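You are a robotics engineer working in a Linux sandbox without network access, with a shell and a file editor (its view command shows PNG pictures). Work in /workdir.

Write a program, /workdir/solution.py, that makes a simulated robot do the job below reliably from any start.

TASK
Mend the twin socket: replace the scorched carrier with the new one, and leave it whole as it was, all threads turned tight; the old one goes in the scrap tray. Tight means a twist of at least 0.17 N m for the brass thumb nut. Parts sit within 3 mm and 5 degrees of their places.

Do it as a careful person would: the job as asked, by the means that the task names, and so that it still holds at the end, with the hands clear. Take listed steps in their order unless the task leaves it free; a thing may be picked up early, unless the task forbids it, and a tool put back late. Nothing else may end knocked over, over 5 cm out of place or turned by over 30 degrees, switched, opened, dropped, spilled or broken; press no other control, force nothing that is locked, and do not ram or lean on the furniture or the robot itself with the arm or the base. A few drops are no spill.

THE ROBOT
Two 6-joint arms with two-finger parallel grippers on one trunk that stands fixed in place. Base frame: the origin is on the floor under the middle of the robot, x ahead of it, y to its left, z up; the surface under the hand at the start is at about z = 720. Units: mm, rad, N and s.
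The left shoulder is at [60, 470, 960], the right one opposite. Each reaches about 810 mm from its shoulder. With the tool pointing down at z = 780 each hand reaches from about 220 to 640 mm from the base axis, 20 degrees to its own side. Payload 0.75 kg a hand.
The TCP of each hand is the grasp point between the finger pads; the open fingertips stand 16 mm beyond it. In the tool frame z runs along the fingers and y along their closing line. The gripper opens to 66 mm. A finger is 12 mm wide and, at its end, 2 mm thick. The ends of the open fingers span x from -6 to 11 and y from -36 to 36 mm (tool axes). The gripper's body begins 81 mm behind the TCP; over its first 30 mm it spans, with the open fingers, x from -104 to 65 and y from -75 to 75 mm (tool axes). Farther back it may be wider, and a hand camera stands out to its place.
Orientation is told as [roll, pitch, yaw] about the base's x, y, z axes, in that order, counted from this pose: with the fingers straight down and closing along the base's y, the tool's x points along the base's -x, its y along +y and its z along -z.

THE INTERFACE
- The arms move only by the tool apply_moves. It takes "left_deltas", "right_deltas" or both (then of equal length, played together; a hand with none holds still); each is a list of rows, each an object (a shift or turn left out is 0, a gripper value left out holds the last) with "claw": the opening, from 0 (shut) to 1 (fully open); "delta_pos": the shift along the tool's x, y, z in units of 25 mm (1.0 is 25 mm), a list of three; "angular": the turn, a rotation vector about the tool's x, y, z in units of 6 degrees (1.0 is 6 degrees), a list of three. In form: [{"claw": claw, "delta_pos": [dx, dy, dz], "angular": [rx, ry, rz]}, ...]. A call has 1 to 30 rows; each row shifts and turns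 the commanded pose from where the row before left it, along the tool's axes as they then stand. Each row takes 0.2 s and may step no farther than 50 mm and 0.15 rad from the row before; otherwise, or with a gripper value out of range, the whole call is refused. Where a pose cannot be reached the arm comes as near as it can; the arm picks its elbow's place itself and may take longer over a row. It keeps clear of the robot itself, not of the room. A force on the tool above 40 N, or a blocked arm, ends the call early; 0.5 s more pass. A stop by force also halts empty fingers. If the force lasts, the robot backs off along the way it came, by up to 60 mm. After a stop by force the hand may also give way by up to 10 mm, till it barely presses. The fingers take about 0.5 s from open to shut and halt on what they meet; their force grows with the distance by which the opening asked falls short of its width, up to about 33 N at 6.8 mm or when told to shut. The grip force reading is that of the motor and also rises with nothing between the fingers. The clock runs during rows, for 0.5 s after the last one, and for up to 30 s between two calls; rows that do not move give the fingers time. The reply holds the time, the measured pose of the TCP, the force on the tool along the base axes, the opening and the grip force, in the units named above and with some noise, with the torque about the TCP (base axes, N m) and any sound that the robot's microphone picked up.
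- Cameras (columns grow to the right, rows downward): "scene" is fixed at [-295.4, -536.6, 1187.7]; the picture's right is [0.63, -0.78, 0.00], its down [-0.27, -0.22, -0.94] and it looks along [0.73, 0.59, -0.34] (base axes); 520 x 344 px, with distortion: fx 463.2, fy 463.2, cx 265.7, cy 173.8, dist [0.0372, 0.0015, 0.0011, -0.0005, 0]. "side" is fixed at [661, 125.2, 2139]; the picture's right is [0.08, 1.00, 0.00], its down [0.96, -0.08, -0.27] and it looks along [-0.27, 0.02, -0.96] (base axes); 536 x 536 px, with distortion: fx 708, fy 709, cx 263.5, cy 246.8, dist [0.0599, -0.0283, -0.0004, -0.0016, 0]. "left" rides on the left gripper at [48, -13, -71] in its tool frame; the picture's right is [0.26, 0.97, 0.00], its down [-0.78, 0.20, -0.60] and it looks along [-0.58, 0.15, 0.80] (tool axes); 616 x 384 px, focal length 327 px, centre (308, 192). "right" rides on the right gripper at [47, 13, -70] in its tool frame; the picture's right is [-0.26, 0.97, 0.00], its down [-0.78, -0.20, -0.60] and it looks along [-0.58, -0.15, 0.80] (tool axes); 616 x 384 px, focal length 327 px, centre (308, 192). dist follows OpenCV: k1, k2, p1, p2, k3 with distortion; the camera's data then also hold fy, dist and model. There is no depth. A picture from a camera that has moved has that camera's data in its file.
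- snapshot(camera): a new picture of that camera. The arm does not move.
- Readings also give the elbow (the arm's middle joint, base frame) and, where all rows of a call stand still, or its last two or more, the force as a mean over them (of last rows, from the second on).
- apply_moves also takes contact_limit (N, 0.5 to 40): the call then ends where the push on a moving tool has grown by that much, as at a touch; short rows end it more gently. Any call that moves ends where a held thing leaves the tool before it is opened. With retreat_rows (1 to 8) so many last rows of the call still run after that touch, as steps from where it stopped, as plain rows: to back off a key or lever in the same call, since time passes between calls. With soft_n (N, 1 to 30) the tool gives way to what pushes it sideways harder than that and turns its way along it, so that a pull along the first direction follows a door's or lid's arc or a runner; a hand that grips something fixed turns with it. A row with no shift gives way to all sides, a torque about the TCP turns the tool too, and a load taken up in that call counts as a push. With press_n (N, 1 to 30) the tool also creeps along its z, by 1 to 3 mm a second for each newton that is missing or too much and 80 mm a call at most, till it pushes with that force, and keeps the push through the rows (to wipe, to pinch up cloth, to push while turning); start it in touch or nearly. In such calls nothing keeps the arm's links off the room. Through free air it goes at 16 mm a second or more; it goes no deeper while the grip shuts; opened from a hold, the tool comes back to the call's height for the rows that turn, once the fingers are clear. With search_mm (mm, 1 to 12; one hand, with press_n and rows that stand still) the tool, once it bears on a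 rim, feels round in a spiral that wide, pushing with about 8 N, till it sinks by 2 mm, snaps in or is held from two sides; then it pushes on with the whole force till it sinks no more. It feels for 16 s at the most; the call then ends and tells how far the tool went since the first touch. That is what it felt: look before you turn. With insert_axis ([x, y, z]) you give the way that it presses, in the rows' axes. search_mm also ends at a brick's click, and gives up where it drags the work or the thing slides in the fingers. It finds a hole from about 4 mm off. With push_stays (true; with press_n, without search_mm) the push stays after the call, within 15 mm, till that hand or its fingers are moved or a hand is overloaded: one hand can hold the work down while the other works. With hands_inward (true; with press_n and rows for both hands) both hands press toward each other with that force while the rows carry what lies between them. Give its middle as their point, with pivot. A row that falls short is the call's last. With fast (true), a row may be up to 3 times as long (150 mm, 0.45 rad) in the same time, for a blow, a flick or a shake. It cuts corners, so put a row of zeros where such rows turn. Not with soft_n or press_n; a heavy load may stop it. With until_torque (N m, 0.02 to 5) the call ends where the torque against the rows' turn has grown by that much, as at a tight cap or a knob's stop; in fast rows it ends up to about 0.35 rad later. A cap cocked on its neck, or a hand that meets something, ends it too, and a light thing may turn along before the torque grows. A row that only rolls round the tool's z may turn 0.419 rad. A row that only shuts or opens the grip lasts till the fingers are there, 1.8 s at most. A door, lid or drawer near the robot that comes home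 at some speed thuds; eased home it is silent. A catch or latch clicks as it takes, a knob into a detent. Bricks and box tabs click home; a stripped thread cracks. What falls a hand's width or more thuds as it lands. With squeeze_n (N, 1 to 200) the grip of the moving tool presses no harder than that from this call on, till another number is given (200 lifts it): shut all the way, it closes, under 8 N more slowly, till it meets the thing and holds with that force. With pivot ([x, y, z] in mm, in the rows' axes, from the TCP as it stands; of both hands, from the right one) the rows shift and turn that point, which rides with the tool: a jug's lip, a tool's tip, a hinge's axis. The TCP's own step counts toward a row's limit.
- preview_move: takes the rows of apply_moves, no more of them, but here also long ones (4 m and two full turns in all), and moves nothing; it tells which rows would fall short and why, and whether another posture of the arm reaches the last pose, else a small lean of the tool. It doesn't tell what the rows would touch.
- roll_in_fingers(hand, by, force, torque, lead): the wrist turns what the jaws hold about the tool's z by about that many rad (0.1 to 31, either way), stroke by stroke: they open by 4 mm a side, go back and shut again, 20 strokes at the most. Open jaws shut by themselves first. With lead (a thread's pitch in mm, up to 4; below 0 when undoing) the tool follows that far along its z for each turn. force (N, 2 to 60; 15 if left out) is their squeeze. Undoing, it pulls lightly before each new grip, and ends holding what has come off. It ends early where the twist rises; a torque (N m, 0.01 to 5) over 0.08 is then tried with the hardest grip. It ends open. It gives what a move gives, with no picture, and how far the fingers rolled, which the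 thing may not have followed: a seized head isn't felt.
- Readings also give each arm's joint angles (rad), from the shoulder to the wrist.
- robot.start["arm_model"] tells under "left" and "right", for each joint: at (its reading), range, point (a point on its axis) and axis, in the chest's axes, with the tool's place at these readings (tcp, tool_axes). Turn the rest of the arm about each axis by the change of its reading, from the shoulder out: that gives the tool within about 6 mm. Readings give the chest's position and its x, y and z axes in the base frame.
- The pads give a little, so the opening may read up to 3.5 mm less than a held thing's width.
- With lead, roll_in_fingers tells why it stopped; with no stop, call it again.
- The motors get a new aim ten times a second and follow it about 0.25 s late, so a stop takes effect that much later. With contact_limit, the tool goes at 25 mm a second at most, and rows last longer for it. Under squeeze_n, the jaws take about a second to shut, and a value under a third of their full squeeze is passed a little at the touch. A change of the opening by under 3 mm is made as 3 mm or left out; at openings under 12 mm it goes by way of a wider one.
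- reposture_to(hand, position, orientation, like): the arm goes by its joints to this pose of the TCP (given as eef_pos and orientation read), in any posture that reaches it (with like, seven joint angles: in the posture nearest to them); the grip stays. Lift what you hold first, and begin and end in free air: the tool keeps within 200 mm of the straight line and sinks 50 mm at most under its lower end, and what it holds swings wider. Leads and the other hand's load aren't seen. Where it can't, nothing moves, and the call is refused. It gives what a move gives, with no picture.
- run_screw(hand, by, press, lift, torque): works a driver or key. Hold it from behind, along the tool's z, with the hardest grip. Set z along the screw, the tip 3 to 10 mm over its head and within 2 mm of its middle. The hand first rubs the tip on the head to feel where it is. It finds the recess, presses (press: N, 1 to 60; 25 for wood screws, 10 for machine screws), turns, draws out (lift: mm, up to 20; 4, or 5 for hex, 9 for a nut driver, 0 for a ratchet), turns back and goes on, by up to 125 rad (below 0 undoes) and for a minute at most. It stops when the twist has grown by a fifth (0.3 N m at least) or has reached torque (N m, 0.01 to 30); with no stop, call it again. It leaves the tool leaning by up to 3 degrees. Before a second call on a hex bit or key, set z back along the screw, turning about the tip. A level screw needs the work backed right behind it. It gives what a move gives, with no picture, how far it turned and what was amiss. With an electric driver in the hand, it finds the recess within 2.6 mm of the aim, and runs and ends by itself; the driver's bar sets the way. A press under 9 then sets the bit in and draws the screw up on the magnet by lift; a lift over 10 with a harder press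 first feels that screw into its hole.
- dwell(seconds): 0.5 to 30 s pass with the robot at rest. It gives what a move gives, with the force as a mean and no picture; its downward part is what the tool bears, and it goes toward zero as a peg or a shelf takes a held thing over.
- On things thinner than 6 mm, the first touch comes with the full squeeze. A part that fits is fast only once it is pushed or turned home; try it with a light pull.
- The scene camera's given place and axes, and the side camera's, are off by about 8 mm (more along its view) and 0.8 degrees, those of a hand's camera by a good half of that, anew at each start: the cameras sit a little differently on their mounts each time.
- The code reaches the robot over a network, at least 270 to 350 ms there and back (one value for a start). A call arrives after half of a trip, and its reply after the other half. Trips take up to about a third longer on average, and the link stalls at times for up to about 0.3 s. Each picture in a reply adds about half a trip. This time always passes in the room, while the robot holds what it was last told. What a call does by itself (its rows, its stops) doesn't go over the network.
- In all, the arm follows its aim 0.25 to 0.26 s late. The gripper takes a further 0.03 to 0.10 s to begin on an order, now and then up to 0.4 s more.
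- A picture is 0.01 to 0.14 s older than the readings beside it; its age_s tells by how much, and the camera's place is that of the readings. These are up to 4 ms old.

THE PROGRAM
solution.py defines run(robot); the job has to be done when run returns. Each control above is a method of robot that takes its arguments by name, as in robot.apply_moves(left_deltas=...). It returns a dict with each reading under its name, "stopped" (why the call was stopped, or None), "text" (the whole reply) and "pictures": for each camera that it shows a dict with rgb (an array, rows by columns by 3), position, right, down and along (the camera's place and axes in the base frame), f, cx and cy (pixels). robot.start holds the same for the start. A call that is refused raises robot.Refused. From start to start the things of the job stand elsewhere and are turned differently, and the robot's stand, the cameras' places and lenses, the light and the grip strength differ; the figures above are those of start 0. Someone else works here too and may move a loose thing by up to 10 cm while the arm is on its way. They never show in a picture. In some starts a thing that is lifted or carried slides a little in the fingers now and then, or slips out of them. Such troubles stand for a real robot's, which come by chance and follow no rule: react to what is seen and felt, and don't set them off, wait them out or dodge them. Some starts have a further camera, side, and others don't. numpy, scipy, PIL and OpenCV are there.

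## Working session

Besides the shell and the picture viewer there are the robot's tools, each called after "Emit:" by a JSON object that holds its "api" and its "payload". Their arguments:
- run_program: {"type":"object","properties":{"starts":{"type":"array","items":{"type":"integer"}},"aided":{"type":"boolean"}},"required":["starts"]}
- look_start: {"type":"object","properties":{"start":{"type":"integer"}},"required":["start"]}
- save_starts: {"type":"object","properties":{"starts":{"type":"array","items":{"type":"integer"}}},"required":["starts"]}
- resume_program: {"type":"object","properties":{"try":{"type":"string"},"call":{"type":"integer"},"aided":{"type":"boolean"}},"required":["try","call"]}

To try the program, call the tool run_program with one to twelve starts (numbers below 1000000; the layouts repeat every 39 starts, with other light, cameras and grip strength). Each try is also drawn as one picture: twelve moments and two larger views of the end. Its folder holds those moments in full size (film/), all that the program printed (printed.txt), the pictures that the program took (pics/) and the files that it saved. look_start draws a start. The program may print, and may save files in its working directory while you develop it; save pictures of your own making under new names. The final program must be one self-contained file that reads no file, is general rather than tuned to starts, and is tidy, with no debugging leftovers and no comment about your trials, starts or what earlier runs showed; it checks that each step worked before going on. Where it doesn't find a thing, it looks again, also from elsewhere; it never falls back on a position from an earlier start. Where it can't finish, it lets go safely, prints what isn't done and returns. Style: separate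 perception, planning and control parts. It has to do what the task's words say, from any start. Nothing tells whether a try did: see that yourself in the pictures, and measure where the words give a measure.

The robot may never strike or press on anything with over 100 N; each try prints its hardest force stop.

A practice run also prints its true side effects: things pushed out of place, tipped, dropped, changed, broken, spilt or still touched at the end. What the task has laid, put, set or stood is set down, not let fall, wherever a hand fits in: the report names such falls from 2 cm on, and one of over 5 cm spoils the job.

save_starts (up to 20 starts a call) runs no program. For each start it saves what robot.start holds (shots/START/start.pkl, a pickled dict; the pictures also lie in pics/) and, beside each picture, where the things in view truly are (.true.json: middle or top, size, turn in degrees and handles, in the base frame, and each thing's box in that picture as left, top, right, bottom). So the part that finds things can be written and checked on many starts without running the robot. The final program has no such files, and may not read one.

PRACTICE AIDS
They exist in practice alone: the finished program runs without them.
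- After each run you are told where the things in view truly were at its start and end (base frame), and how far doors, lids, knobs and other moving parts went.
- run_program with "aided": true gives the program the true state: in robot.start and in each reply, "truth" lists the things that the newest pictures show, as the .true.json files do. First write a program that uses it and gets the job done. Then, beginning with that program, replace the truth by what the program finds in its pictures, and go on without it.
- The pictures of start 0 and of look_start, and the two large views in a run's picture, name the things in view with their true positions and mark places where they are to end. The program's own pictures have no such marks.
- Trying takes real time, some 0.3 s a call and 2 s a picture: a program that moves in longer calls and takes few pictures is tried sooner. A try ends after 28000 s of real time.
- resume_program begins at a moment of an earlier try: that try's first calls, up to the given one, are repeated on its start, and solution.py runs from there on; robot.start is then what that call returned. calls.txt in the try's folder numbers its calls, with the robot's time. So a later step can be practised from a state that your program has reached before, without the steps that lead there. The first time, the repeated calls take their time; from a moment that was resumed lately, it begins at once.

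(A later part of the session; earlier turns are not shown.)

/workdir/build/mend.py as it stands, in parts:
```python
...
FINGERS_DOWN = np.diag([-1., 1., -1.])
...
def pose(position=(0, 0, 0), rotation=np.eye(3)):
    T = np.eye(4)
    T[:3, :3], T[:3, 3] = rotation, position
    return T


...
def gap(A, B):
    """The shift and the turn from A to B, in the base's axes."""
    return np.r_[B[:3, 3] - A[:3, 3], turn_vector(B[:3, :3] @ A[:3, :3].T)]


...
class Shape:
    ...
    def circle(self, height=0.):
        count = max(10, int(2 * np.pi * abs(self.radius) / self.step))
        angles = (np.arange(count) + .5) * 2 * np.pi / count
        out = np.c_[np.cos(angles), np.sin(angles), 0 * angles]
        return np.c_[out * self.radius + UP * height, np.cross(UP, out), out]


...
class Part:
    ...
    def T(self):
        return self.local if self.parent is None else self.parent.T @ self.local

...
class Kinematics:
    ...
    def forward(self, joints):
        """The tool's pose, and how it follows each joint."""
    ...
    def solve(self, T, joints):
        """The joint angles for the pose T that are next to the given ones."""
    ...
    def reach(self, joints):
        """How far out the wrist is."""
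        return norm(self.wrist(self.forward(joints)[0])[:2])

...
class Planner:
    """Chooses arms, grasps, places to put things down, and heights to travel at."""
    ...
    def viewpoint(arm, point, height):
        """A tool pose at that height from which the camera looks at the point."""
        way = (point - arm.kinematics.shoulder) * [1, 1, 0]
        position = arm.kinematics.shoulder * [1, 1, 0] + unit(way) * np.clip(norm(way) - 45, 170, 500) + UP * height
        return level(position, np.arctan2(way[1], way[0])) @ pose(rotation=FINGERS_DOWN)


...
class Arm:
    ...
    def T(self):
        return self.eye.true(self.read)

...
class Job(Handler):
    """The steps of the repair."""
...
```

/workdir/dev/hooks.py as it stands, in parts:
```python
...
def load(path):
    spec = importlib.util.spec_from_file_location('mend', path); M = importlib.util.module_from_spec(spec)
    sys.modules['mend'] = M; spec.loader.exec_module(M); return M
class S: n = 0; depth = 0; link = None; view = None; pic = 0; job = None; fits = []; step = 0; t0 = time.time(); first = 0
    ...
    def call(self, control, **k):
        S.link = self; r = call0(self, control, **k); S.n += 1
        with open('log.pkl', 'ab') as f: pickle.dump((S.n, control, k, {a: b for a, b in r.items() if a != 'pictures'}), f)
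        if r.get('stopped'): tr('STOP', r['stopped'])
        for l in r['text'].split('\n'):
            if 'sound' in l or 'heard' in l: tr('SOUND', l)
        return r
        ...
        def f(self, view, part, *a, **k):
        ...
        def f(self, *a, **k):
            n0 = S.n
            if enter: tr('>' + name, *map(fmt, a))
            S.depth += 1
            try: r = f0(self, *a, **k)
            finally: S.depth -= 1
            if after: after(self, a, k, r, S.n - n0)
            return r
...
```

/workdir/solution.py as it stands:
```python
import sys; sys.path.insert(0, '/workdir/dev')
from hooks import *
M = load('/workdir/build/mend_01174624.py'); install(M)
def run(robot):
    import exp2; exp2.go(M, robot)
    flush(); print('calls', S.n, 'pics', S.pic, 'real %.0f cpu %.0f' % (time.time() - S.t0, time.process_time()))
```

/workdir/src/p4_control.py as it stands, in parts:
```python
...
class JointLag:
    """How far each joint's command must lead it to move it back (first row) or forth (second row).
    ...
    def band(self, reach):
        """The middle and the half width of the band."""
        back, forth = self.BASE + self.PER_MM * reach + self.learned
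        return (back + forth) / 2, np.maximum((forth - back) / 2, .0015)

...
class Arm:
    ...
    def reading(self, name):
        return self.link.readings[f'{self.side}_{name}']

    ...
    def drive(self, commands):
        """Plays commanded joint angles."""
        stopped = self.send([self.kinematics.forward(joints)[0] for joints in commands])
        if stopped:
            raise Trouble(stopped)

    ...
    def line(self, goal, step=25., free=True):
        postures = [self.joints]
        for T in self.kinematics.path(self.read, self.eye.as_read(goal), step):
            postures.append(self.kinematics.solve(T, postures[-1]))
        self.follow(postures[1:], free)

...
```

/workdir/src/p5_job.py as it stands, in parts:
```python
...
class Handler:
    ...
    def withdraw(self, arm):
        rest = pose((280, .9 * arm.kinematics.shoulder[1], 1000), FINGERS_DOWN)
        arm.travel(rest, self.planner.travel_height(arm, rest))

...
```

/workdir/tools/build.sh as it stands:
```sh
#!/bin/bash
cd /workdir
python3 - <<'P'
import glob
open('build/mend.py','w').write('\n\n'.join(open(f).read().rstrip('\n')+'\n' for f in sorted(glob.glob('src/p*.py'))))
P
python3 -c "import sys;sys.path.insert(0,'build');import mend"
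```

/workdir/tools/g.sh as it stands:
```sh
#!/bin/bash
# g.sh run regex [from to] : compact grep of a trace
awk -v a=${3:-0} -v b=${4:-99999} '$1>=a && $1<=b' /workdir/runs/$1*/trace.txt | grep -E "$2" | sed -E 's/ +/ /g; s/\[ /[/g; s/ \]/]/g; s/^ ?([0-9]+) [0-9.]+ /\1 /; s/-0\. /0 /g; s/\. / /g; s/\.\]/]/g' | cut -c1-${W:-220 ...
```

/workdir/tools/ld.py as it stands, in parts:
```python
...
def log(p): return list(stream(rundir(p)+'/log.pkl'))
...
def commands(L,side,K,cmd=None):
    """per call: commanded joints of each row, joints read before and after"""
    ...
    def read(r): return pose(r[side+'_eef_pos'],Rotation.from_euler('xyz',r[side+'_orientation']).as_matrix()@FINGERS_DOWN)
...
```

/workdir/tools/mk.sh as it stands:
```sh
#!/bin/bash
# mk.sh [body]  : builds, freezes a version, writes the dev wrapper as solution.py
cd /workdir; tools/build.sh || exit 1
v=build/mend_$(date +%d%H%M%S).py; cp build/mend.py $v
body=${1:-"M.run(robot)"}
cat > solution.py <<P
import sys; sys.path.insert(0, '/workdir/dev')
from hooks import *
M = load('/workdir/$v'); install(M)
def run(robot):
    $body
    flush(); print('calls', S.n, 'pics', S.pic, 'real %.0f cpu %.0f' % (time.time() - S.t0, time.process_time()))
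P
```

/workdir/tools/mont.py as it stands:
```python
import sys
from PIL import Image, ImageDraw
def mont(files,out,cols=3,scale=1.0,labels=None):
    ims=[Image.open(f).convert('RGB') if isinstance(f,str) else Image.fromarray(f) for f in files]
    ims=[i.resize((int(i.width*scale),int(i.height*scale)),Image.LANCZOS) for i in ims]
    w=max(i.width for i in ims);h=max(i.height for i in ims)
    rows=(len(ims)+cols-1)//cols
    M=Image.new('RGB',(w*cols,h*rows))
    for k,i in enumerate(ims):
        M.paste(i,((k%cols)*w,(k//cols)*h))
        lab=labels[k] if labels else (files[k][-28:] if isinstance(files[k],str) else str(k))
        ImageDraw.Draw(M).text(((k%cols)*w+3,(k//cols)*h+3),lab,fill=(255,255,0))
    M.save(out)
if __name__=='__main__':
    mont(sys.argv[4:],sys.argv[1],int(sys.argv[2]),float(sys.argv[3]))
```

```bash
cd /workdir; cat > /tmp/c.py <<'P'
exec(open('/workdir/tools/ld.py').read())
job=pickle.load(open('runs/021_start12/ck05.pkl','rb'))[0];K=job.arms[0].kinematics
def table(run,K,cmd=None,side='left'):
    out=[]
    for n,rows,q,qa,r,k in commands(log(run),side,K,cmd):
        J=K.forward(qa)[1];tau=J[:3].T@r[side+'_ft_force']/1e3+J[3:].T@r[side+'_moment']
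        out.append(np.r_[n,K.reach(qa),(rows[-1]-qa)*1e3,tau,len(rows)])
    return np.array(out)
A=table('021_start12',K,job.arms[0].command)
np.set_printoptions(precision=2)
# slopes from local differences
d=np.diff(A,axis=0);ok=(np.abs(d[:,1])<8)&(d[:,0]<3)
kp=[]
for j in range(6):
    x,y=d[ok,2+j],d[ok,8+j];s=(x@y)/(x@x);kp.append(-s*1e3);print(j,'kp %.1f'%(-s*1e3),'resid mrad %.2f'%(np.std(x-y/s)/1.41),'corr %.2f'%np.corrcoef(x,y)[0,1])
kp=np.array(kp);mid=A[:,2:8]+A[:,8:14]/kp*1e3
np.set_printoptions(precision=1)
for i in range(0,len(A)-30,30): print(int(A[i,0]),'reach %.0f'%A[i:i+30,1].mean(),'rows',int(A[i:i+30,-1].sum()),'mid',np.median(mid[i:i+30],0))
P
python3 /tmp/c.py
```

```text
0 kp 73.1 resid mrad 4.19 corr -0.33
1 kp 101.3 resid mrad 11.52 corr -0.66
2 kp 334.3 resid mrad 4.71 corr -0.64
3 kp 11.6 resid mrad 10.63 corr -0.23
4 kp 62.3 resid mrad 17.57 corr -0.21
5 kp 0.7 resid mrad 52.46 corr -0.06
234 reach 367 rows 176 mid [ -2.6  -9.8  -2.6   4.6  -1.2 -11.9]
271 reach 408 rows 225 mid [ -1.1 -11.8  -2.6  -2.1  -0.    9.1]
305 reach 471 rows 251 mid [ -1.9 -12.2  -4.4  -0.6  -0.8  -8.8]
343 reach 422 rows 256 mid [  0.3 -10.6  -2.1  -2.6   0.2  -4.8]
378 reach 494 rows 225 mid [  3.3 -22.8  -1.2   3.2  -8.4   5.8]
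414 reach 494 rows 175 mid [  2.5 -20.6   3.3   0.3  -6.6 -28. ]
451 reach 467 rows 193 mid [  0.6 -16.4   1.    0.3  -2.3  -8. ]
513 reach 443 rows 202 mid [ -0.1 -19.2  -3.9  -3.7   0.5  -3. ]
545 reach 441 rows 218 mid [ -3.2 -18.5  -6.7  -2.1   4.6  -2.7]
576 reach 433 rows 219 mid [ -5.2 -17.1  -9.6  -9.9   3.5  -4.3]
608 reach 436 rows 238 mid [ -3.  -14.   -9.6  -7.9   6.4   3.4]
639 reach 435 rows 218 mid [ -0.8 -12.9  -7.3  -8.1   1.8  -0. ]
670 reach 432 rows 211 mid [ -2.9 -13.5  -9.5  -6.2  -1.7  21. ]
702 reach 431 rows 217 mid [ -2.3  -7.4 -14.8 -12.2   6.7   8.8]
733 reach 425 rows 227 mid [ -3.5  -7.5 -17.4 -15.3   2.3   9. ]
765 reach 436 rows 199 mid [ -5.6  -5.  -15.4 -16.9   2.6  20.9]
797 reach 517 rows 134 mid [ -3.8 -15.4 -23.  -13.6 -13.6 -34.2]
831 reach 469 rows 269 mid [ -3.   -8.1 -18.2 -14.    1.   -4.7]
865 reach 475 rows 214 mid [ -2.8  -2.1 -13.6 -13.6   3.9 -11.3]
899 reach 472 rows 165 mid [ -4.3  -1.7  -5.3 -17.7   5.2 -13.7]
933 reach 472 rows 266 mid [ -5.9  -4.   -0.1 -20.4   0.6 -26.1]
966 reach 475 rows 217 mid [ -6.6  -4.4  -0.4 -16.8  -5.3 -40.4]
1000 reach 474 rows 166 mid [ -6.8  -7.9  -3.1 -15.1 -11.4 -17.6]
1035 reach 467 rows 213 mid [ -6.3  -6.2  -5.9 -18.3 -12.2  -9.2]
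1069 reach 468 rows 217 mid [ -7.1  -4.1  -1.2 -15.4 -10.1  -2.4]
1103 reach 471 rows 217 mid [ -9.   -8.8  -2.2 -16.6 -12.2  -6. ]
1137 reach 470 rows 193 mid [ -6.2  -3.8  -2.  -17.2  -7.1 -14.2]
1171 reach 472 rows 187 mid [ -7.8  -3.9  -5.3 -14.7 -11.8  -2.3]
1206 reach 473 rows 244 mid [ -7.8  -7.2  -4.1 -11.8  -9.    2.6]
1239 reach 465 rows 175 mid [ -8.   -8.3  -4.8  -7.1 -16.8  24.4]
1273 reach 463 rows 217 mid [ -9.5  -8.8  -4.8  -5.6 -14.2  22.5]
1308 reach 462 rows 216 mid [ -7.6 -15.5  -9.9  -7.  -14.8   3.2]
1341 reach 521 rows 176 mid [ -8.5 -16.3 -15.9  -9.4 -18.4  41.2]
1376 reach 554 rows 121 mid [ -8.7 -17.8 -24.3  -3.  -14.3  41.1]
```

```bash
cd /workdir; tail -n 3 runs/021_start12/calls.txt | cut -c1-400; cat >> /tmp/c.py <<'P'
print()
import copy
L0=log('021_start12')
for nd in (None,1,2,3):
    L=copy.deepcopy(L0)
    if nd:
        for n,c,k,r in L:
            for row in k.get('left_deltas',[]):
                for key in ('delta_pos','angular'):
                    if key in row: row[key]=np.round(row[key],nd)
    lag=np.array([(rows[-1]-qa)*1e3 for n,rows,q,qa,r,k in commands(L,'left',K,job.arms[0].command)])
    print(nd,'sd of lag',lag.std(0),'last',lag[-200:].mean(0))
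P
python3 /tmp/c.py | tail -4
```

```text
1417 2933.9 s apply_moves
1418 2937.7 s apply_moves
1419 2939.0 s apply_moves
None sd of lag [ 2.8 13.6  7.7  4.8  7.1  5.5] last [ -5.6 -11.4  -9.7  -2.1  -7.6  10.3]
1 sd of lag [ 376.9  267.8  604.6 1622.2  801.2 1734.4] last [  769.5   509.1  -980.1 -1899.1   260.3  2126. ]
2 sd of lag [10.2 16.7 23.5 35.9 25.  34.7] last [  23.2  -42.    26.1 -108.5  -14.2   88.5]
3 sd of lag [ 3.3 13.5  8.7  5.5  6.5  9.6] last [ -7.2  -6.1 -18.3   6.5   1.   23.9]
```

```bash
cd /workdir; cat > dev/exp1.py <<'P'
from hooks import *
from scipy.spatial.transform import Rotation
def go(M, robot):
    job = M.Job(robot); out = []
    rng = np.random.default_rng(int(abs(robot.start['left_eef_pos'][0]) * 10))
    for arm in job.arms: job.withdraw(arm)
    for side, point in ((0, (430, 200)), (0, (330, 380)), (0, (480, 60)), (1, (430, -200))):
        arm = job.arms[side]; K = arm.kinematics
        def absolute(q):
            T = K.forward(q)[0]; o = Rotation.from_matrix(T[:3, :3] @ M.FINGERS_DOWN).as_euler('xyz')
            job.link.call('reposture_to', hand=arm.side, position=T[:3, 3].tolist(), orientation=o.tolist(), like=arm.reading('joint angles')); arm.command = T
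        job.go(arm, M.Planner.viewpoint(arm, np.array([*point, 740.]), 850))
        lag = M.JointLag(); q = arm.joints; mid, half = lag.band(K.reach(q)); wrist = q[3:].copy()
        def rec(kind, c): out.append((side, point, kind, c, arm.joints, arm.read[:3, 3], np.array(arm.reading('ft_force')), np.array(arm.reading('moment')), job.link.readings['time_s']))
        for t in range(22):
            q = arm.joints; c = q + mid; c[3:] = wrist
            absolute(c); rec('mid', c)
            q = arm.joints; w = rng.choice([-1, 1], 6); w[3:] = 0
            p = q + mid + w * (half + rng.uniform(-1, 1, 6) * [.002, .006, .006, 0, 0, 0] + [.001, .002, .001, 0, 0, 0]); p[3:] = wrist
            arm.drive([p, p]); rec('push', p)
        if side == 0 and point == (480, 60): print(job.link.robot.preview_move(left_deltas=[{'delta_pos': [0, 0, 0]}])['text'][:400])
    pickle.dump((out, [a.kinematics for a in job.arms]), open('out.pkl', 'wb'))
P
tools/mk.sh "import exp1; exp1.go(M, robot)"
```

```text
(no output)
```

Emit:
{"api": "run_program", "payload": {"starts": [7,12,17,28]}}

```text
start 7: the program ran to its end; ended at 233 s after 186 calls; force stops 0; side effects: none; picture: runs/022_start7/film.png
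truly, at the start (base frame, mm): socket block middle [381.0, 194.0, 757.0], turned -73.0 degrees; new carrier middle [344.0, 386.0, 734.0], turned -21.0 degrees; socket cover middle [381.0, 194.0, 760.0], turned -73.0 degrees; contact bar middle [390.0, 197.0, 758.0], turned -73.0 degrees; brass thumb nut middle [364.0, 252.0, 786.0], turned -73.0 degrees; brass thumb nut middle [398.0, 137.0, 786.0], turned -73.0 degrees; scrap tray top [413.0, -138.0, 724.0], turned -72.0 degrees; spares board middle [392.0, 383.0, 723.0], turned -92.0 degrees; clothes peg middle [410.0, 30.0, 725.0], turned -85.0 degrees; scrap tray middle [413.0, -138.0, 734.0], turned -72.0 degrees; leaflet middle [626.0, 345.0, 853.0], turned -93.0 degrees; tape drawer middle [403.0, 331.0, 606.0], slid to 0.0 (shut 0.0, open 260.0); cream plug of the power strip middle [685.0, -35.0, 743.0], turned -139.0 degrees; tool drawer middle [403.0, -206.0, 606.0], slid to 0.0 (shut 0.0, open 260.0)
truly, at the end (base frame, mm): socket block middle [381.0, 194.0, 757.0], turned -73.0 degrees; new carrier middle [344.0, 386.0, 734.0], turned -21.0 degrees; socket cover middle [381.0, 194.0, 760.0], turned -73.0 degrees; contact bar middle [390.0, 197.0, 758.0], turned -73.0 degrees; brass thumb nut middle [364.0, 252.0, 786.0], turned -73.0 degrees; brass thumb nut middle [398.0, 137.0, 786.0], turned -73.0 degrees; scrap tray top [413.0, -138.0, 724.0], turned -72.0 degrees; scrap tray middle [413.0, -138.0, 734.0], turned -72.0 degrees; tool drawer middle [403.0, -206.0, 606.0], slid to 0.0 (shut 0.0, open 260.0); clothes peg middle [410.0, 30.0, 725.0], turned -85.0 degrees; spares board middle [392.0, 383.0, 723.0], turned -92.0 degrees; cream plug of the power strip middle [685.0, -35.0, 743.0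], turned -139.0 degrees; leaflet middle [626.0, 345.0, 853.0], turned -93.0 degrees; tape drawer middle [403.0, 331.0, 606.0], slid to 0.0 (shut 0.0, open 260.0)
truly, parts that move: tape drawer slides from 0 (shut) to 260 (open) mm: 0 at the start, 0 to 0 on the way, 0 at the end; tool drawer slides from 0 (shut) to 260 (open) mm: 0 at the start, 0 to 0 on the way, 0 at the end
every row is in reach
calls 185 pics 0 real 167 cpu 1

start 12: the program ran to its end; ended at 231 s after 186 calls; force stops 0; side effects: none; picture: runs/022_start12/film.png
truly, at the start (base frame, mm): socket block middle [404.0, 238.0, 757.0], turned -93.0 degrees; new carrier middle [379.0, 404.0, 732.0], turned -67.0 degrees; socket cover middle [404.0, 238.0, 760.0], turned -93.0 degrees; contact bar middle [394.0, 239.0, 758.0], turned -93.0 degrees; contact bar middle [413.0, 238.0, 758.0], turned -93.0 degrees; brass thumb nut middle [407.0, 298.0, 786.0], turned -93.0 degrees; brass thumb nut middle [400.0, 178.0, 786.0], turned -93.0 degrees; scrap tray top [416.0, -98.0, 724.0], turned -65.0 degrees; clothes peg middle [410.0, 80.0, 725.0], turned -85.0 degrees; scrap tray middle [416.0, -98.0, 734.0], turned -65.0 degrees; spares board middle [440.0, 433.0, 723.0], turned -76.0 degrees; tape drawer middle [403.0, 381.0, 606.0], slid to 0.0 (shut 0.0, open 260.0); leaflet middle [694.0, 455.0, 853.0], turned -106.0 degrees; tool drawer middle [403.0, -156.0, 606.0], slid to 0.0 (shut 0.0, open 260.0)
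truly, at the end (base frame, mm): socket block middle [404.0, 238.0, 757.0], turned -93.0 degrees; new carrier middle [379.0, 404.0, 732.0], turned -67.0 degrees; socket cover middle [404.0, 238.0, 760.0], turned -93.0 degrees; contact bar middle [394.0, 239.0, 758.0], turned -93.0 degrees; contact bar middle [413.0, 238.0, 758.0], turned -93.0 degrees; brass thumb nut middle [407.0, 298.0, 786.0], turned -93.0 degrees; brass thumb nut middle [400.0, 178.0, 786.0], turned -93.0 degrees; scrap tray top [416.0, -98.0, 724.0], turned -65.0 degrees; scrap tray middle [416.0, -98.0, 734.0], turned -65.0 degrees; tool drawer middle [403.0, -156.0, 606.0], slid to 0.0 (shut 0.0, open 260.0); spares board middle [440.0, 433.0, 723.0], turned -76.0 degrees; clothes peg middle [410.0, 80.0, 725.0], turned -85.0 degrees; cream plug of the power strip middle [685.0, 15.0, 743.0], turned -139.0 degrees; tape drawer middle [403.0, 381.0, 606.0], slid to 0.0 (shut 0.0, open 260.0)
truly, parts that move: tape drawer slides from 0 (shut) to 260 (open) mm: 0 at the start, 0 to 0 on the way, 0 at the end; tool drawer slides from 0 (shut) to 260 (open) mm: 0 at the start, 0 to 0 on the way, 0 at the end
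every row is in reach
calls 185 pics 0 real 168 cpu 1

start 17: the program ran to its end; ended at 227 s after 186 calls; force stops 0; side effects: none; picture: runs/022_start17/film.png
truly, at the start (base frame, mm): socket block middle [354.0, 243.0, 757.0], turned -106.0 degrees; new carrier middle [402.0, 458.0, 732.0], turned 38.0 degrees; socket cover middle [354.0, 243.0, 760.0], turned -106.0 degrees; contact bar middle [363.0, 241.0, 758.0], turned -106.0 degrees; brass thumb nut middle [371.0, 301.0, 786.0], turned -106.0 degrees; brass thumb nut middle [338.0, 186.0, 786.0], turned -106.0 degrees; scrap tray top [432.0, -79.0, 724.0], turned -98.0 degrees; clothes peg middle [410.0, 80.0, 725.0], turned -85.0 degrees; scrap tray middle [432.0, -79.0, 734.0], turned -98.0 degrees; spares board middle [332.0, 451.0, 723.0], turned -80.0 degrees; tool drawer middle [403.0, -156.0, 606.0], slid to 0.0 (shut 0.0, open 260.0); leaflet middle [654.0, 413.0, 853.0], turned -101.0 degrees; cream plug of the power strip middle [685.0, 15.0, 743.0], turned -139.0 degrees; tape drawer middle [403.0, 381.0, 606.0], slid to 0.0 (shut 0.0, open 260.0)
truly, at the end (base frame, mm): socket block middle [354.0, 243.0, 757.0], turned -106.0 degrees; new carrier middle [402.0, 458.0, 732.0], turned 38.0 degrees; socket cover middle [354.0, 243.0, 760.0], turned -106.0 degrees; contact bar middle [363.0, 241.0, 758.0], turned -106.0 degrees; brass thumb nut middle [371.0, 301.0, 786.0], turned -106.0 degrees; brass thumb nut middle [338.0, 186.0, 786.0], turned -106.0 degrees; scrap tray top [432.0, -79.0, 724.0], turned -98.0 degrees; scrap tray middle [432.0, -79.0, 734.0], turned -98.0 degrees; tool drawer middle [403.0, -156.0, 606.0], slid to 0.0 (shut 0.0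, open 260.0); spares board middle [332.0, 451.0, 723.0], turned -80.0 degrees; clothes peg middle [410.0, 80.0, 725.0], turned -85.0 degrees; cream plug of the power strip middle [685.0, 15.0, 743.0], turned -139.0 degrees; tape drawer middle [403.0, 381.0, 606.0], slid to 0.0 (shut 0.0, open 260.0); leaflet middle [654.0, 413.0, 853.0], turned -101.0 degrees
truly, parts that move: tool drawer slides from 0 (shut) to 260 (open) mm: 0 at the start, 0 to 0 on the way, 0 at the end; tape drawer slides from 0 (shut) to 260 (open) mm: 0 at the start, 0 to 0 on the way, 0 at the end
every row is in reach
calls 185 pics 0 real 165 cpu 1

start 28: the program ran to its end; ended at 219 s after 186 calls; force stops 0; side effects: none; picture: runs/022_start28/film.png
truly, at the start (base frame, mm): socket block middle [382.0, 238.0, 757.0], turned -94.0 degrees; new carrier middle [342.0, 425.0, 732.0], turned 37.0 degrees; socket cover middle [382.0, 238.0, 760.0], turned -94.0 degrees; contact bar middle [372.0, 239.0, 758.0], turned -94.0 degrees; contact bar middle [391.0, 237.0, 758.0], turned -94.0 degrees; brass thumb nut middle [386.0, 298.0, 786.0], turned -94.0 degrees; brass thumb nut middle [378.0, 178.0, 786.0], turned -94.0 degrees; scrap tray top [390.0, -70.0, 724.0], turned -100.0 degrees; clothes peg middle [360.0, 80.0, 725.0], turned -85.0 degrees; scrap tray middle [390.0, -70.0, 734.0], turned -100.0 degrees; spares board middle [296.0, 481.0, 723.0], turned -116.0 degrees; leaflet middle [609.0, 408.0, 853.0], turned -101.0 degrees; tool drawer middle [353.0, -156.0, 606.0], slid to 0.0 (shut 0.0, open 260.0); tape drawer middle [353.0, 381.0, 606.0], slid to 0.0 (shut 0.0, open 260.0); cream plug of the power strip middle [635.0, 15.0, 743.0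], turned -139.0 degrees
truly, at the end (base frame, mm): socket block middle [382.0, 238.0, 757.0], turned -94.0 degrees; new carrier middle [342.0, 425.0, 732.0], turned 37.0 degrees; socket cover middle [382.0, 238.0, 760.0], turned -94.0 degrees; contact bar middle [372.0, 239.0, 758.0], turned -94.0 degrees; contact bar middle [391.0, 237.0, 758.0], turned -94.0 degrees; brass thumb nut middle [386.0, 298.0, 786.0], turned -94.0 degrees; brass thumb nut middle [378.0, 178.0, 786.0], turned -94.0 degrees; scrap tray top [390.0, -70.0, 724.0], turned -100.0 degrees; scrap tray middle [390.0, -70.0, 734.0], turned -100.0 degrees; tool drawer middle [353.0, -156.0, 606.0], slid to 0.0 (shut 0.0, open 260.0); spares board middle [296.0, 481.0, 723.0], turned -116.0 degrees; clothes peg middle [360.0, 80.0, 725.0], turned -85.0 degrees; cream plug of the power strip middle [635.0, 15.0, 743.0], turned -139.0 degrees; leaflet middle [609.0, 408.0, 853.0], turned -101.0 degrees; tape drawer middle [353.0, 381.0, 606.0], slid to 0.0 (shut 0.0, open 260.0); white power strip middle [790.0, -233.0, 740.0], turned -82.0 degrees
truly, parts that move: tool drawer slides from 0 (shut) to 260 (open) mm: 0 at the start, 0 to 0 on the way, 0 at the end; tape drawer slides from 0 (shut) to 260 (open) mm: 0 at the start, 0 to 0 on the way, 0 at the end
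every row is in reach
calls 185 pics 0 real 164 cpu 1
```

```bash
cd /workdir; cat > /tmp/d.py <<'P'
exec(open('/workdir/tools/ld.py').read())
W,H=330,260;img=np.full((H*4,W*4+0,3),255,np.uint8)
cols=[(255,0,0),(0,160,0),(0,0,255),(0,0,0)]
for si,st in enumerate((7,12,17,28)):
    out,Ks=pickle.load(open('runs/022_start%d/out.pkl'%st,'rb'))
    pts=list(dict.fromkeys(o[1] for o in out))
    for pi,pt in enumerate(pts):
        O=[o for o in out if o[1]==pt];K=Ks[O[0][0]];q0=O[len(O)//2][4];mid,half=JointLag().band(K.reach(q0))
        wr=np.median([o[4][3:] for o in O],0);Q=[]
        for o in O:
            q=np.r_[o[4][:3],wr]
            for _ in range(4):
                T,J=K.forward(q);q[:3]+=np.linalg.solve(J[:3,:3],o[5]-T[:3,3])
            Q.append(q)
        Q=np.array(Q)*1e3;C=np.array([o[3] for o in O])*1e3;dq=np.diff(Q,axis=0);ask=C[1:]-Q[:-1]-mid*1e3
        print(st,pt,'reach %.0f'%K.reach(q0),'mid',mid[:3]*1e3,'half',half[:3]*1e3,'creep at mid',dq[1::2,:3].mean(0),dq[1::2,:3].std(0),'wrist range',np.ptp([o[4][3:] for o in O],axis=0)*1e3)
        for j in range(3):
            sx=[25,5.5,9][j];x0,y0=j*W+W//2,si*H+H//2
            cv2.line(img,(j*W+5,y0),(j*W+W-5,y0),(200,200,200));cv2.line(img,(x0,si*H+5),(x0,si*H+H-5),(200,200,200))
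            for g in range(-30,31,1 if j==0 else 5): 
                if abs(g*sx)<W/2-5: cv2.line(img,(int(x0+g*sx),y0-3),(int(x0+g*sx),y0+3),(120,120,120))
            for g in range(-10,11,2): cv2.line(img,(x0-3,y0+g*12),(x0+3,y0+g*12),(120,120,120))
            for a,d in zip(ask[::2,j],dq[::2,j]): cv2.circle(img,(int(x0+a*sx),int(y0-d*12)),2,cols[pi],-1)
cv2.imwrite('/tmp/m.png',img[:,:3*W,::-1])
P
python3 /tmp/d.py | sed -E 's/ +/ /g'
```

```text
7 (430, 200) reach 412 mid [ 0. -20.2 -6.5] half [ 2. 17.7 8.5] creep at mid [-0.2 0.1 -0.6] [0.8 0.7 1.5] wrist range [ 4.9 10.4 8.1]
7 (330, 380) reach 246 mid [ 0. -9.6 -6.5] half [ 2. 13. 8.5] creep at mid [-0.1 -0.1 -0.2] [1.1 0.6 1. ] wrist range [ 7. 8.6 17.6]
7 (480, 60) reach 496 mid [ 0. -25.5 -6.5] half [ 2. 20.1 8.5] creep at mid [-0.1 -0.3 0.3] [0.8 0.8 2.2] wrist range [ 5.6 12.7 8.9]
7 (430, -200) reach 415 mid [ 0. -20.4 -6.5] half [ 2. 17.8 8.5] creep at mid [ 0.1 -0.3 0.3] [0.4 0.8 1.4] wrist range [ 4.9 8. 12.3]
12 (430, 200) reach 410 mid [ 0. -20. -6.5] half [ 2. 17.7 8.5] creep at mid [-0.1 -0.4 -0. ] [0.7 0.7 1.4] wrist range [8.5 9.1 8.9]
12 (330, 380) reach 242 mid [ 0. -9.4 -6.5] half [ 2. 12.9 8.5] creep at mid [ 0.3 0.1 -0.1] [1. 1. 1.2] wrist range [7. 7.1 9.1]
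12 (480, 60) reach 498 mid [ 0. -25.6 -6.5] half [ 2. 20.2 8.5] creep at mid [-0.1 0.2 -0.4] [0.3 1.4 2.9] wrist range [ 4.8 14. 7.9]
12 (430, -200) reach 418 mid [ 0. -20.5 -6.5] half [ 2. 17.9 8.5] creep at mid [-0. -0.1 0.3] [1. 1. 1.6] wrist range [ 6.2 10.5 10.7]
17 (430, 200) reach 416 mid [ 0. -20.4 -6.5] half [ 2. 17.8 8.5] creep at mid [ 0.1 -0.1 -0. ] [0.3 0.4 0.8] wrist range [5. 6.2 5.1]
17 (330, 380) reach 245 mid [ 0. -9.6 -6.5] half [ 2. 13. 8.5] creep at mid [ 0.1 0.4 -0.5] [0.6 0.9 1.2] wrist range [ 5.9 6.6 14. ]
17 (480, 60) reach 495 mid [ 0. -25.5 -6.5] half [ 2. 20.1 8.5] creep at mid [-0.1 -0.3 0.2] [0.3 0.7 1.4] wrist range [ 5.4 10.2 8.8]
17 (430, -200) reach 417 mid [ 0. -20.5 -6.5] half [ 2. 17.9 8.5] creep at mid [ 0.4 0.2 -0.7] [1.1 0.8 1.3] wrist range [ 6.2 5.9 12.8]
28 (430, 200) reach 410 mid [ 0. -20. -6.5] half [ 2. 17.7 8.5] creep at mid [ 0. -0.3 0.4] [0.7 0.9 1.6] wrist range [ 7.2 10.5 11.8]
28 (330, 380) reach 246 mid [ 0. -9.6 -6.5] half [ 2. 13. 8.5] creep at mid [ 0.3 0.2 -0.2] [1. 1. 1.] wrist range [ 7.2 9.4 17.6]
28 (480, 60) reach 503 mid [ 0. -25.9 -6.5] half [ 2. 20.3 8.5] creep at mid [-0. 0.1 -0.9] [0.9 1.2 2.4] wrist range [ 6.6 13.9 9.8]
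28 (430, -200) reach 406 mid [ 0. -19.8 -6.5] half [ 2. 17.6 8.5] creep at mid [-0.1 -0.1 0.1] [0.5 0.4 1. ] wrist range [ 5. 7.6 10. ]
```

View /tmp/m.png

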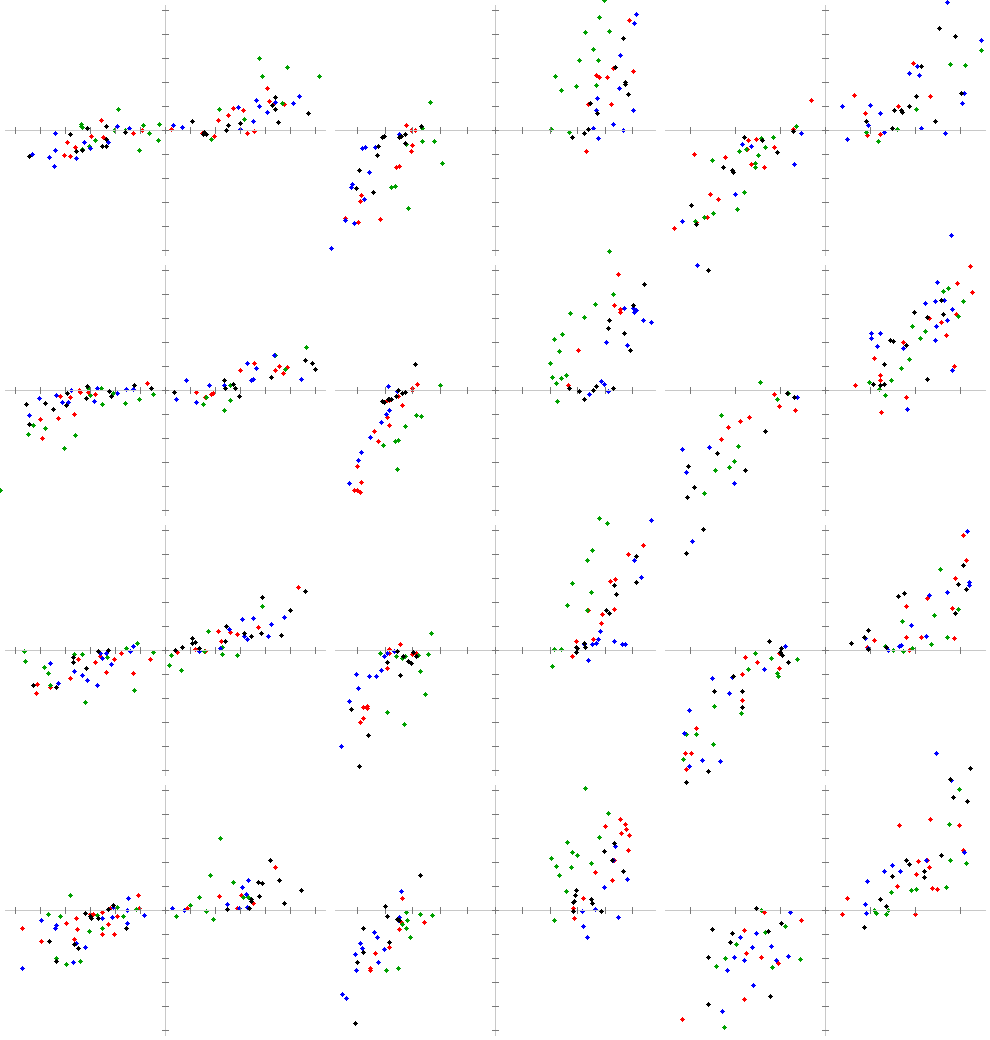

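```bash
cd /workdir; cat > /tmp/e.py <<'P'
exec(open('/workdir/tools/ld.py').read())
np.set_printoptions(precision=0)
L=[l for l in log('022_start17') if 'time_s' in l[3]]
out,Ks=pickle.load(open('runs/022_start17/out.pkl','rb'));byt={l[3]['time_s']:l for l in L}
O=[o for o in out if o[1]==(330,380)]
for o in O[:26]:
    l=byt[o[8]];q=np.array(l[3]['left_joint angles'])[[0,1,3,4,5,6]]
    row=l[2].get('left_deltas',[{}])[0]
    print(o[2],'lag raw',(o[3]-q)*1e3,'q',(q-O[0][4])*1e3,'row mm',np.round(np.array(row.get('delta_pos',[0]))*25,1).tolist(),'mrad',np.round(np.array(row.get('angular',[0]))*104.7,1).tolist(),l[3]['left_joint angles'][2])
P
python3 /tmp/e.py | sed -E 's/ +/ /g; s/\. / /g'
```

```text
mid lag raw [-0 -9 -6 -1 1 1.] q [-0 0 -1 1 -1 -1.] row mm [0] mrad [0.0] 0.0
push lag raw [ -3 2 -14 -1 -0 1.] q [-2 6 -5 1 0 -1.] row mm [-3.1, 1.1, 1.6] mrad [-0.0, 5.2, -4.7] 0.0
mid lag raw [ 1 -9 -6 -1 -0 1.] q [-2 8 -5 1 0 -1.] row mm [0] mrad [0.0] 0.0
push lag raw [ 0 5 -14 -1 3 1.] q [-4 12 -7 1 -3 -1.] row mm [-2.0, 0.6, 2.3] mrad [-0.0, 8.2, -2.4] 0.0
mid lag raw [ 2 -9 -5 -1 3 1.] q [-4 12 -7 1 -3 -1.] row mm [0] mrad [0.0] 0.0
push lag raw [ 4 3 -1 -1 3 1.] q [-4 12 -5 1 -3 -1.] row mm [3.9, -0.6, 4.2] mrad [-0.0, 18.4, 2.5] 0.0
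mid lag raw [ -0 -10 -7 -1 3 1.] q [-2 12 -3 1 -3 -1.] row mm [0] mrad [0.0] 0.0
push lag raw [ 2 -21 -7 -1 -2 6.] q [ -7 12 -10 1 2 -6.] row mm [-4.1, 0.7, -4.2] mrad [-0.0, -18.0, -3.0] 0.0
mid lag raw [ 2 -10 -5 -3 -0 10.] q [ -9 12 -10 3 0 -10.] row mm [0] mrad [0.0] 0.0
push lag raw [ -1 -22 5 -3 -0 6.] q [-11 12 -10 3 0 -6.] row mm [2.8, 1.3, -0.7] mrad [-0.0, -1.6, -5.3] 0.0
mid lag raw [ 1 -8 -7 -3 -0 6.] q [-12 10 -10 3 0 -6.] row mm [0] mrad [0.0] 0.0
push lag raw [ -3 -28 2 -3 -0 3.] q [-12 10 -10 3 0 -3.] row mm [1.5, 0.9, -3.0] mrad [-0.0, -11.1, -3.8] 0.0
mid lag raw [ 1 -8 -6 -3 -0 3.] q [-12 10 -10 3 0 -3.] row mm [0] mrad [0.0] 0.0
push lag raw [ 3 -21 2 -3 -4 1.] q [-11 6 -5 3 4 -1.] row mm [3.4, -0.8, -1.5] mrad [0.0, -4.4, 3.1] 0.0
mid lag raw [ 2 -8 -6 -3 -0 3.] q [-11 5 -5 3 0 -3.] row mm [0] mrad [0.0] 0.0
push lag raw [ -0 1 -14 -3 -2 3.] q [-11 6 -5 3 2 -3.] row mm [-2.2, 0.4, 0.9] mrad [-0.0, 2.4, -1.8] 0.0
mid lag raw [ 1 -12 -5 -3 -2 3.] q [-11 8 -7 3 2 -3.] row mm [0] mrad [0.0] 0.0
push lag raw [ 5 -1 2 -3 -2 3.] q [-11 19 -7 3 2 -3.] row mm [5.5, -0.9, 6.8] mrad [-0.0, 29.3, 3.9] 0.0
mid lag raw [ -1 -10 -6 0 -2 -1.] q [-9 19 -7 -0 2 1.] row mm [0] mrad [0.0] 0.0
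push lag raw [ 2 -2 8 0 -2 -1.] q [-9 24 -7 -0 2 1.] row mm [7.3, -0.6, 6.0] mrad [-0.0, 27.0, 2.5] 0.0
mid lag raw [ 0 -11 -7 0 -2 -1.] q [-9 24 -5 -0 2 1.] row mm [0] mrad [0.0] 0.0
push lag raw [ -3 1 -13 0 1 -1.] q [ -7 27 -12 -0 -1 1.] row mm [-4.0, 0.2, 0.7] mrad [0.0, 0.9, -0.9] 0.0
mid lag raw [ -0 -10 -4 0 1 -1.] q [ -7 29 -14 -0 -1 1.] row mm [0] mrad [0.0] 0.0
push lag raw [ 2 -0 -12 0 1 -1.] q [ -7 40 -14 -0 -1 1.] row mm [-1.2, -0.7, 3.3] mrad [-0.0, 12.3, 2.8] 0.0
mid lag raw [ 1 -10 -5 0 1 -1.] q [ -7 41 -15 -0 -1 1.] row mm [0] mrad [0.0] 0.0
push lag raw [ -0 -21 -10 2 1 1.] q [ -7 34 -15 -2 -1 -1.] row mm [-4.0, 0.3, -5.6] mrad [0.0, -23.2, -1.0] 0.0
```

```bash
cd /workdir; cat > /tmp/e.py <<'P'
exec(open('/workdir/tools/ld.py').read())
np.set_printoptions(precision=2)
D=[]
for st in (7,12,17,28):
    out,Ks=pickle.load(open('runs/022_start%d/out.pkl'%st,'rb'))
    for o in out:
        if o[2]=='mid': D.append((Ks[o[0]],o[3],o[4]))
def test(name,f):
    X=[];Yy=[]
    for K,c,q in D:
        T=K.forward(c)[0];p,e=f(T[:3,3],Rotation.from_matrix(T[:3,:3]@FINGERS_DOWN).as_euler('xyz'))
        c2=K.solve(pose(p,Rotation.from_euler('xyz',e).as_matrix()@FINGERS_DOWN),c);X.append(c2-c);Yy.append(q-c)
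    X,Yy=np.array(X),np.array(Yy);print(name,'corr',np.array([np.corrcoef(X[:,j],Yy[:,j])[0,1] for j in (0,3,4,5)]))
R=lambda x,s:np.round(x/s)*s
for s in (.5,1,2): test('pos %g'%s,lambda p,e:(R(p,s),e))
for s in (.005,.01,np.radians(.5),np.radians(.25)): test('ang %g'%s,lambda p,e:(p,R(e,s)))
E=np.array([q-c for K,c,q in D])*1e3;print('sd',E.std(0));print(np.corrcoef(E.T))
G=np.array([gap(K.forward(c)[0],K.forward(np.r_[q[0],c[1:3],q[3:]])[0]) for K,c,q in D]);print(G.std(0)*[1,1,1,1e3,1e3,1e3])
P
python3 /tmp/e.py
```

```text
pos 0.5 corr [0.13 0.12 0.01 0.1 ]
pos 1 corr [-0.03 -0.05 -0.08 -0.02]
pos 2 corr [0.02 0.03 0.03 0.04]
ang 0.005 corr [-0.02 -0.17  0.   -0.07]
ang 0.01 corr [-0.04 -0.1   0.08  0.08]
ang 0.00872665 corr [-0.04 -0.1  -0.04  0.12]
ang 0.00436332 corr [-0.04 -0.18  0.07 -0.05]
sd [0.6  6.01 1.2  1.76 2.13 2.63]
[[ 1.   -0.07  0.06 -0.4   0.06  0.43]
 [-0.07  1.   -0.12 -0.    0.11  0.03]
 [ 0.06 -0.12  1.   -0.06 -0.42  0.11]
 [-0.4  -0.   -0.06  1.   -0.06 -0.55]
 [ 0.06  0.11 -0.42 -0.06  1.    0.04]
 [ 0.43  0.03  0.11 -0.55  0.04  1.  ]]
[0.38 0.34 0.01 1.74 1.88 2.09]
```

```bash
cd /workdir; cat > /tmp/d.py <<'P'
exec(open('/workdir/tools/ld.py').read())
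from scipy.optimize import least_squares
R=[]
for si,st in enumerate((7,12,17,28)):
    out,Ks=pickle.load(open('runs/022_start%d/out.pkl'%st,'rb'))
    for pt in dict.fromkeys(o[1] for o in out):
        O=[o for o in out if o[1]==pt];K=Ks[O[0][0]]
        Q=np.array([o[4] for o in O])*1e3;C=np.array([o[3] for o in O])*1e3
        for i in range(1,len(O),2): R.append(np.r_[si,K.reach(O[i][4]),(C[i]-Q[i-1])[:3],(Q[i]-Q[i-1])[:3]])
R=np.array(R);np.set_printoptions(precision=2)
for j in range(3):
    def f(p,R=R):
        r=(R[:,1]-400)/100;a=R[:,2+j];return p[4]*(np.maximum(a-p[0]-p[1]*r,0)+np.minimum(a-p[2]-p[3]*r,0))-R[:,5+j]
    p0=[[2,0,-2,0,1],[-4,-2,-36,-9,1],[0,0,-12,0,1]][j]
    s=least_squares(f,p0,loss='soft_l1');print(j,'forth@400,/100mm,back,/100mm,slope',s.x,'sd',s.fun.std().round(2))
    for si in range(4):
        g=least_squares(lambda d:f(s.x+[d[0],0,d[1],0,0],R[R[:,0]==si]),[0,0],loss='soft_l1');print('     start',si,g.x,g.fun.std().round(2))
P
python3 /tmp/d.py; tools/g.sh 016_start12 'roll|grip' 26 45 | cut -c1-150 | head -12
```

```text
0 forth@400,/100mm,back,/100mm,slope [ 1.7   0.04 -1.74 -0.17  0.74] sd 1.31
     start 0 [-0.12  0.03] 1.27
     start 1 [ 0.81 -0.53] 1.15
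     start 2 [-0.5   0.56] 1.19
     start 3 [-0.27  0.28] 1.46
1 forth@400,/100mm,back,/100mm,slope [ -3.1   -1.91 -37.    -8.41   0.84] sd 1.79
     start 0 [0.25 0.24] 2.06
     start 1 [-0.28  0.05] 1.58
     start 2 [-0.05  0.03] 1.67
     start 3 [ 0.18 -0.36] 1.79
2 forth@400,/100mm,back,/100mm,slope [ -0.57  -0.59 -11.07  -0.17   0.73] sd 2.83
     start 0 [ 0.96 -0.65] 2.36
     start 1 [-1.78  1.85] 2.9
     start 2 [ 1.87 -0.89] 2.38
     start 3 [-0.09  0.26] 3.14
28 grip 36.0 l at [400.3 177.1 844.4] q7 -2.35 F [-1.4 2.5 1.6] Mz 0.04 w 36.0
35 grip 0 l at [398.1 178.6 798.4] q7 -2.34 F [-6.8 6.1 2.9] Mz -0.04 w 23.6
37 roll l at [400.6 179 796.7] q7 -1.98 F [-1.1 2.9 15.2] Mz -0.29 w 22.1 TRUE [400, 178, 786] y-89 t0 TRUE [407, 298, 786] y-93 t0 TRUE [404, 238, 75
39 grip 36.0 l at [400.7 179.8 796.9] q7 -1.98 F [2 -1 -2.6] Mz 0.01 w 36.1
41 roll l at [401 179.5 797.2] q7 -2.34 F [-3.1 3.3 -1.5] Mz -0.03 w 36.1 TRUE [400, 178, 786] y-88 t0 TRUE [407, 298, 786] y-93 t0 TRUE [404, 238, 75
45 grip 0 l at [400.6 178.6 799] q7 -2.35 F [-1.2 0.8 -0.2] Mz -0.01 w 24.3
```

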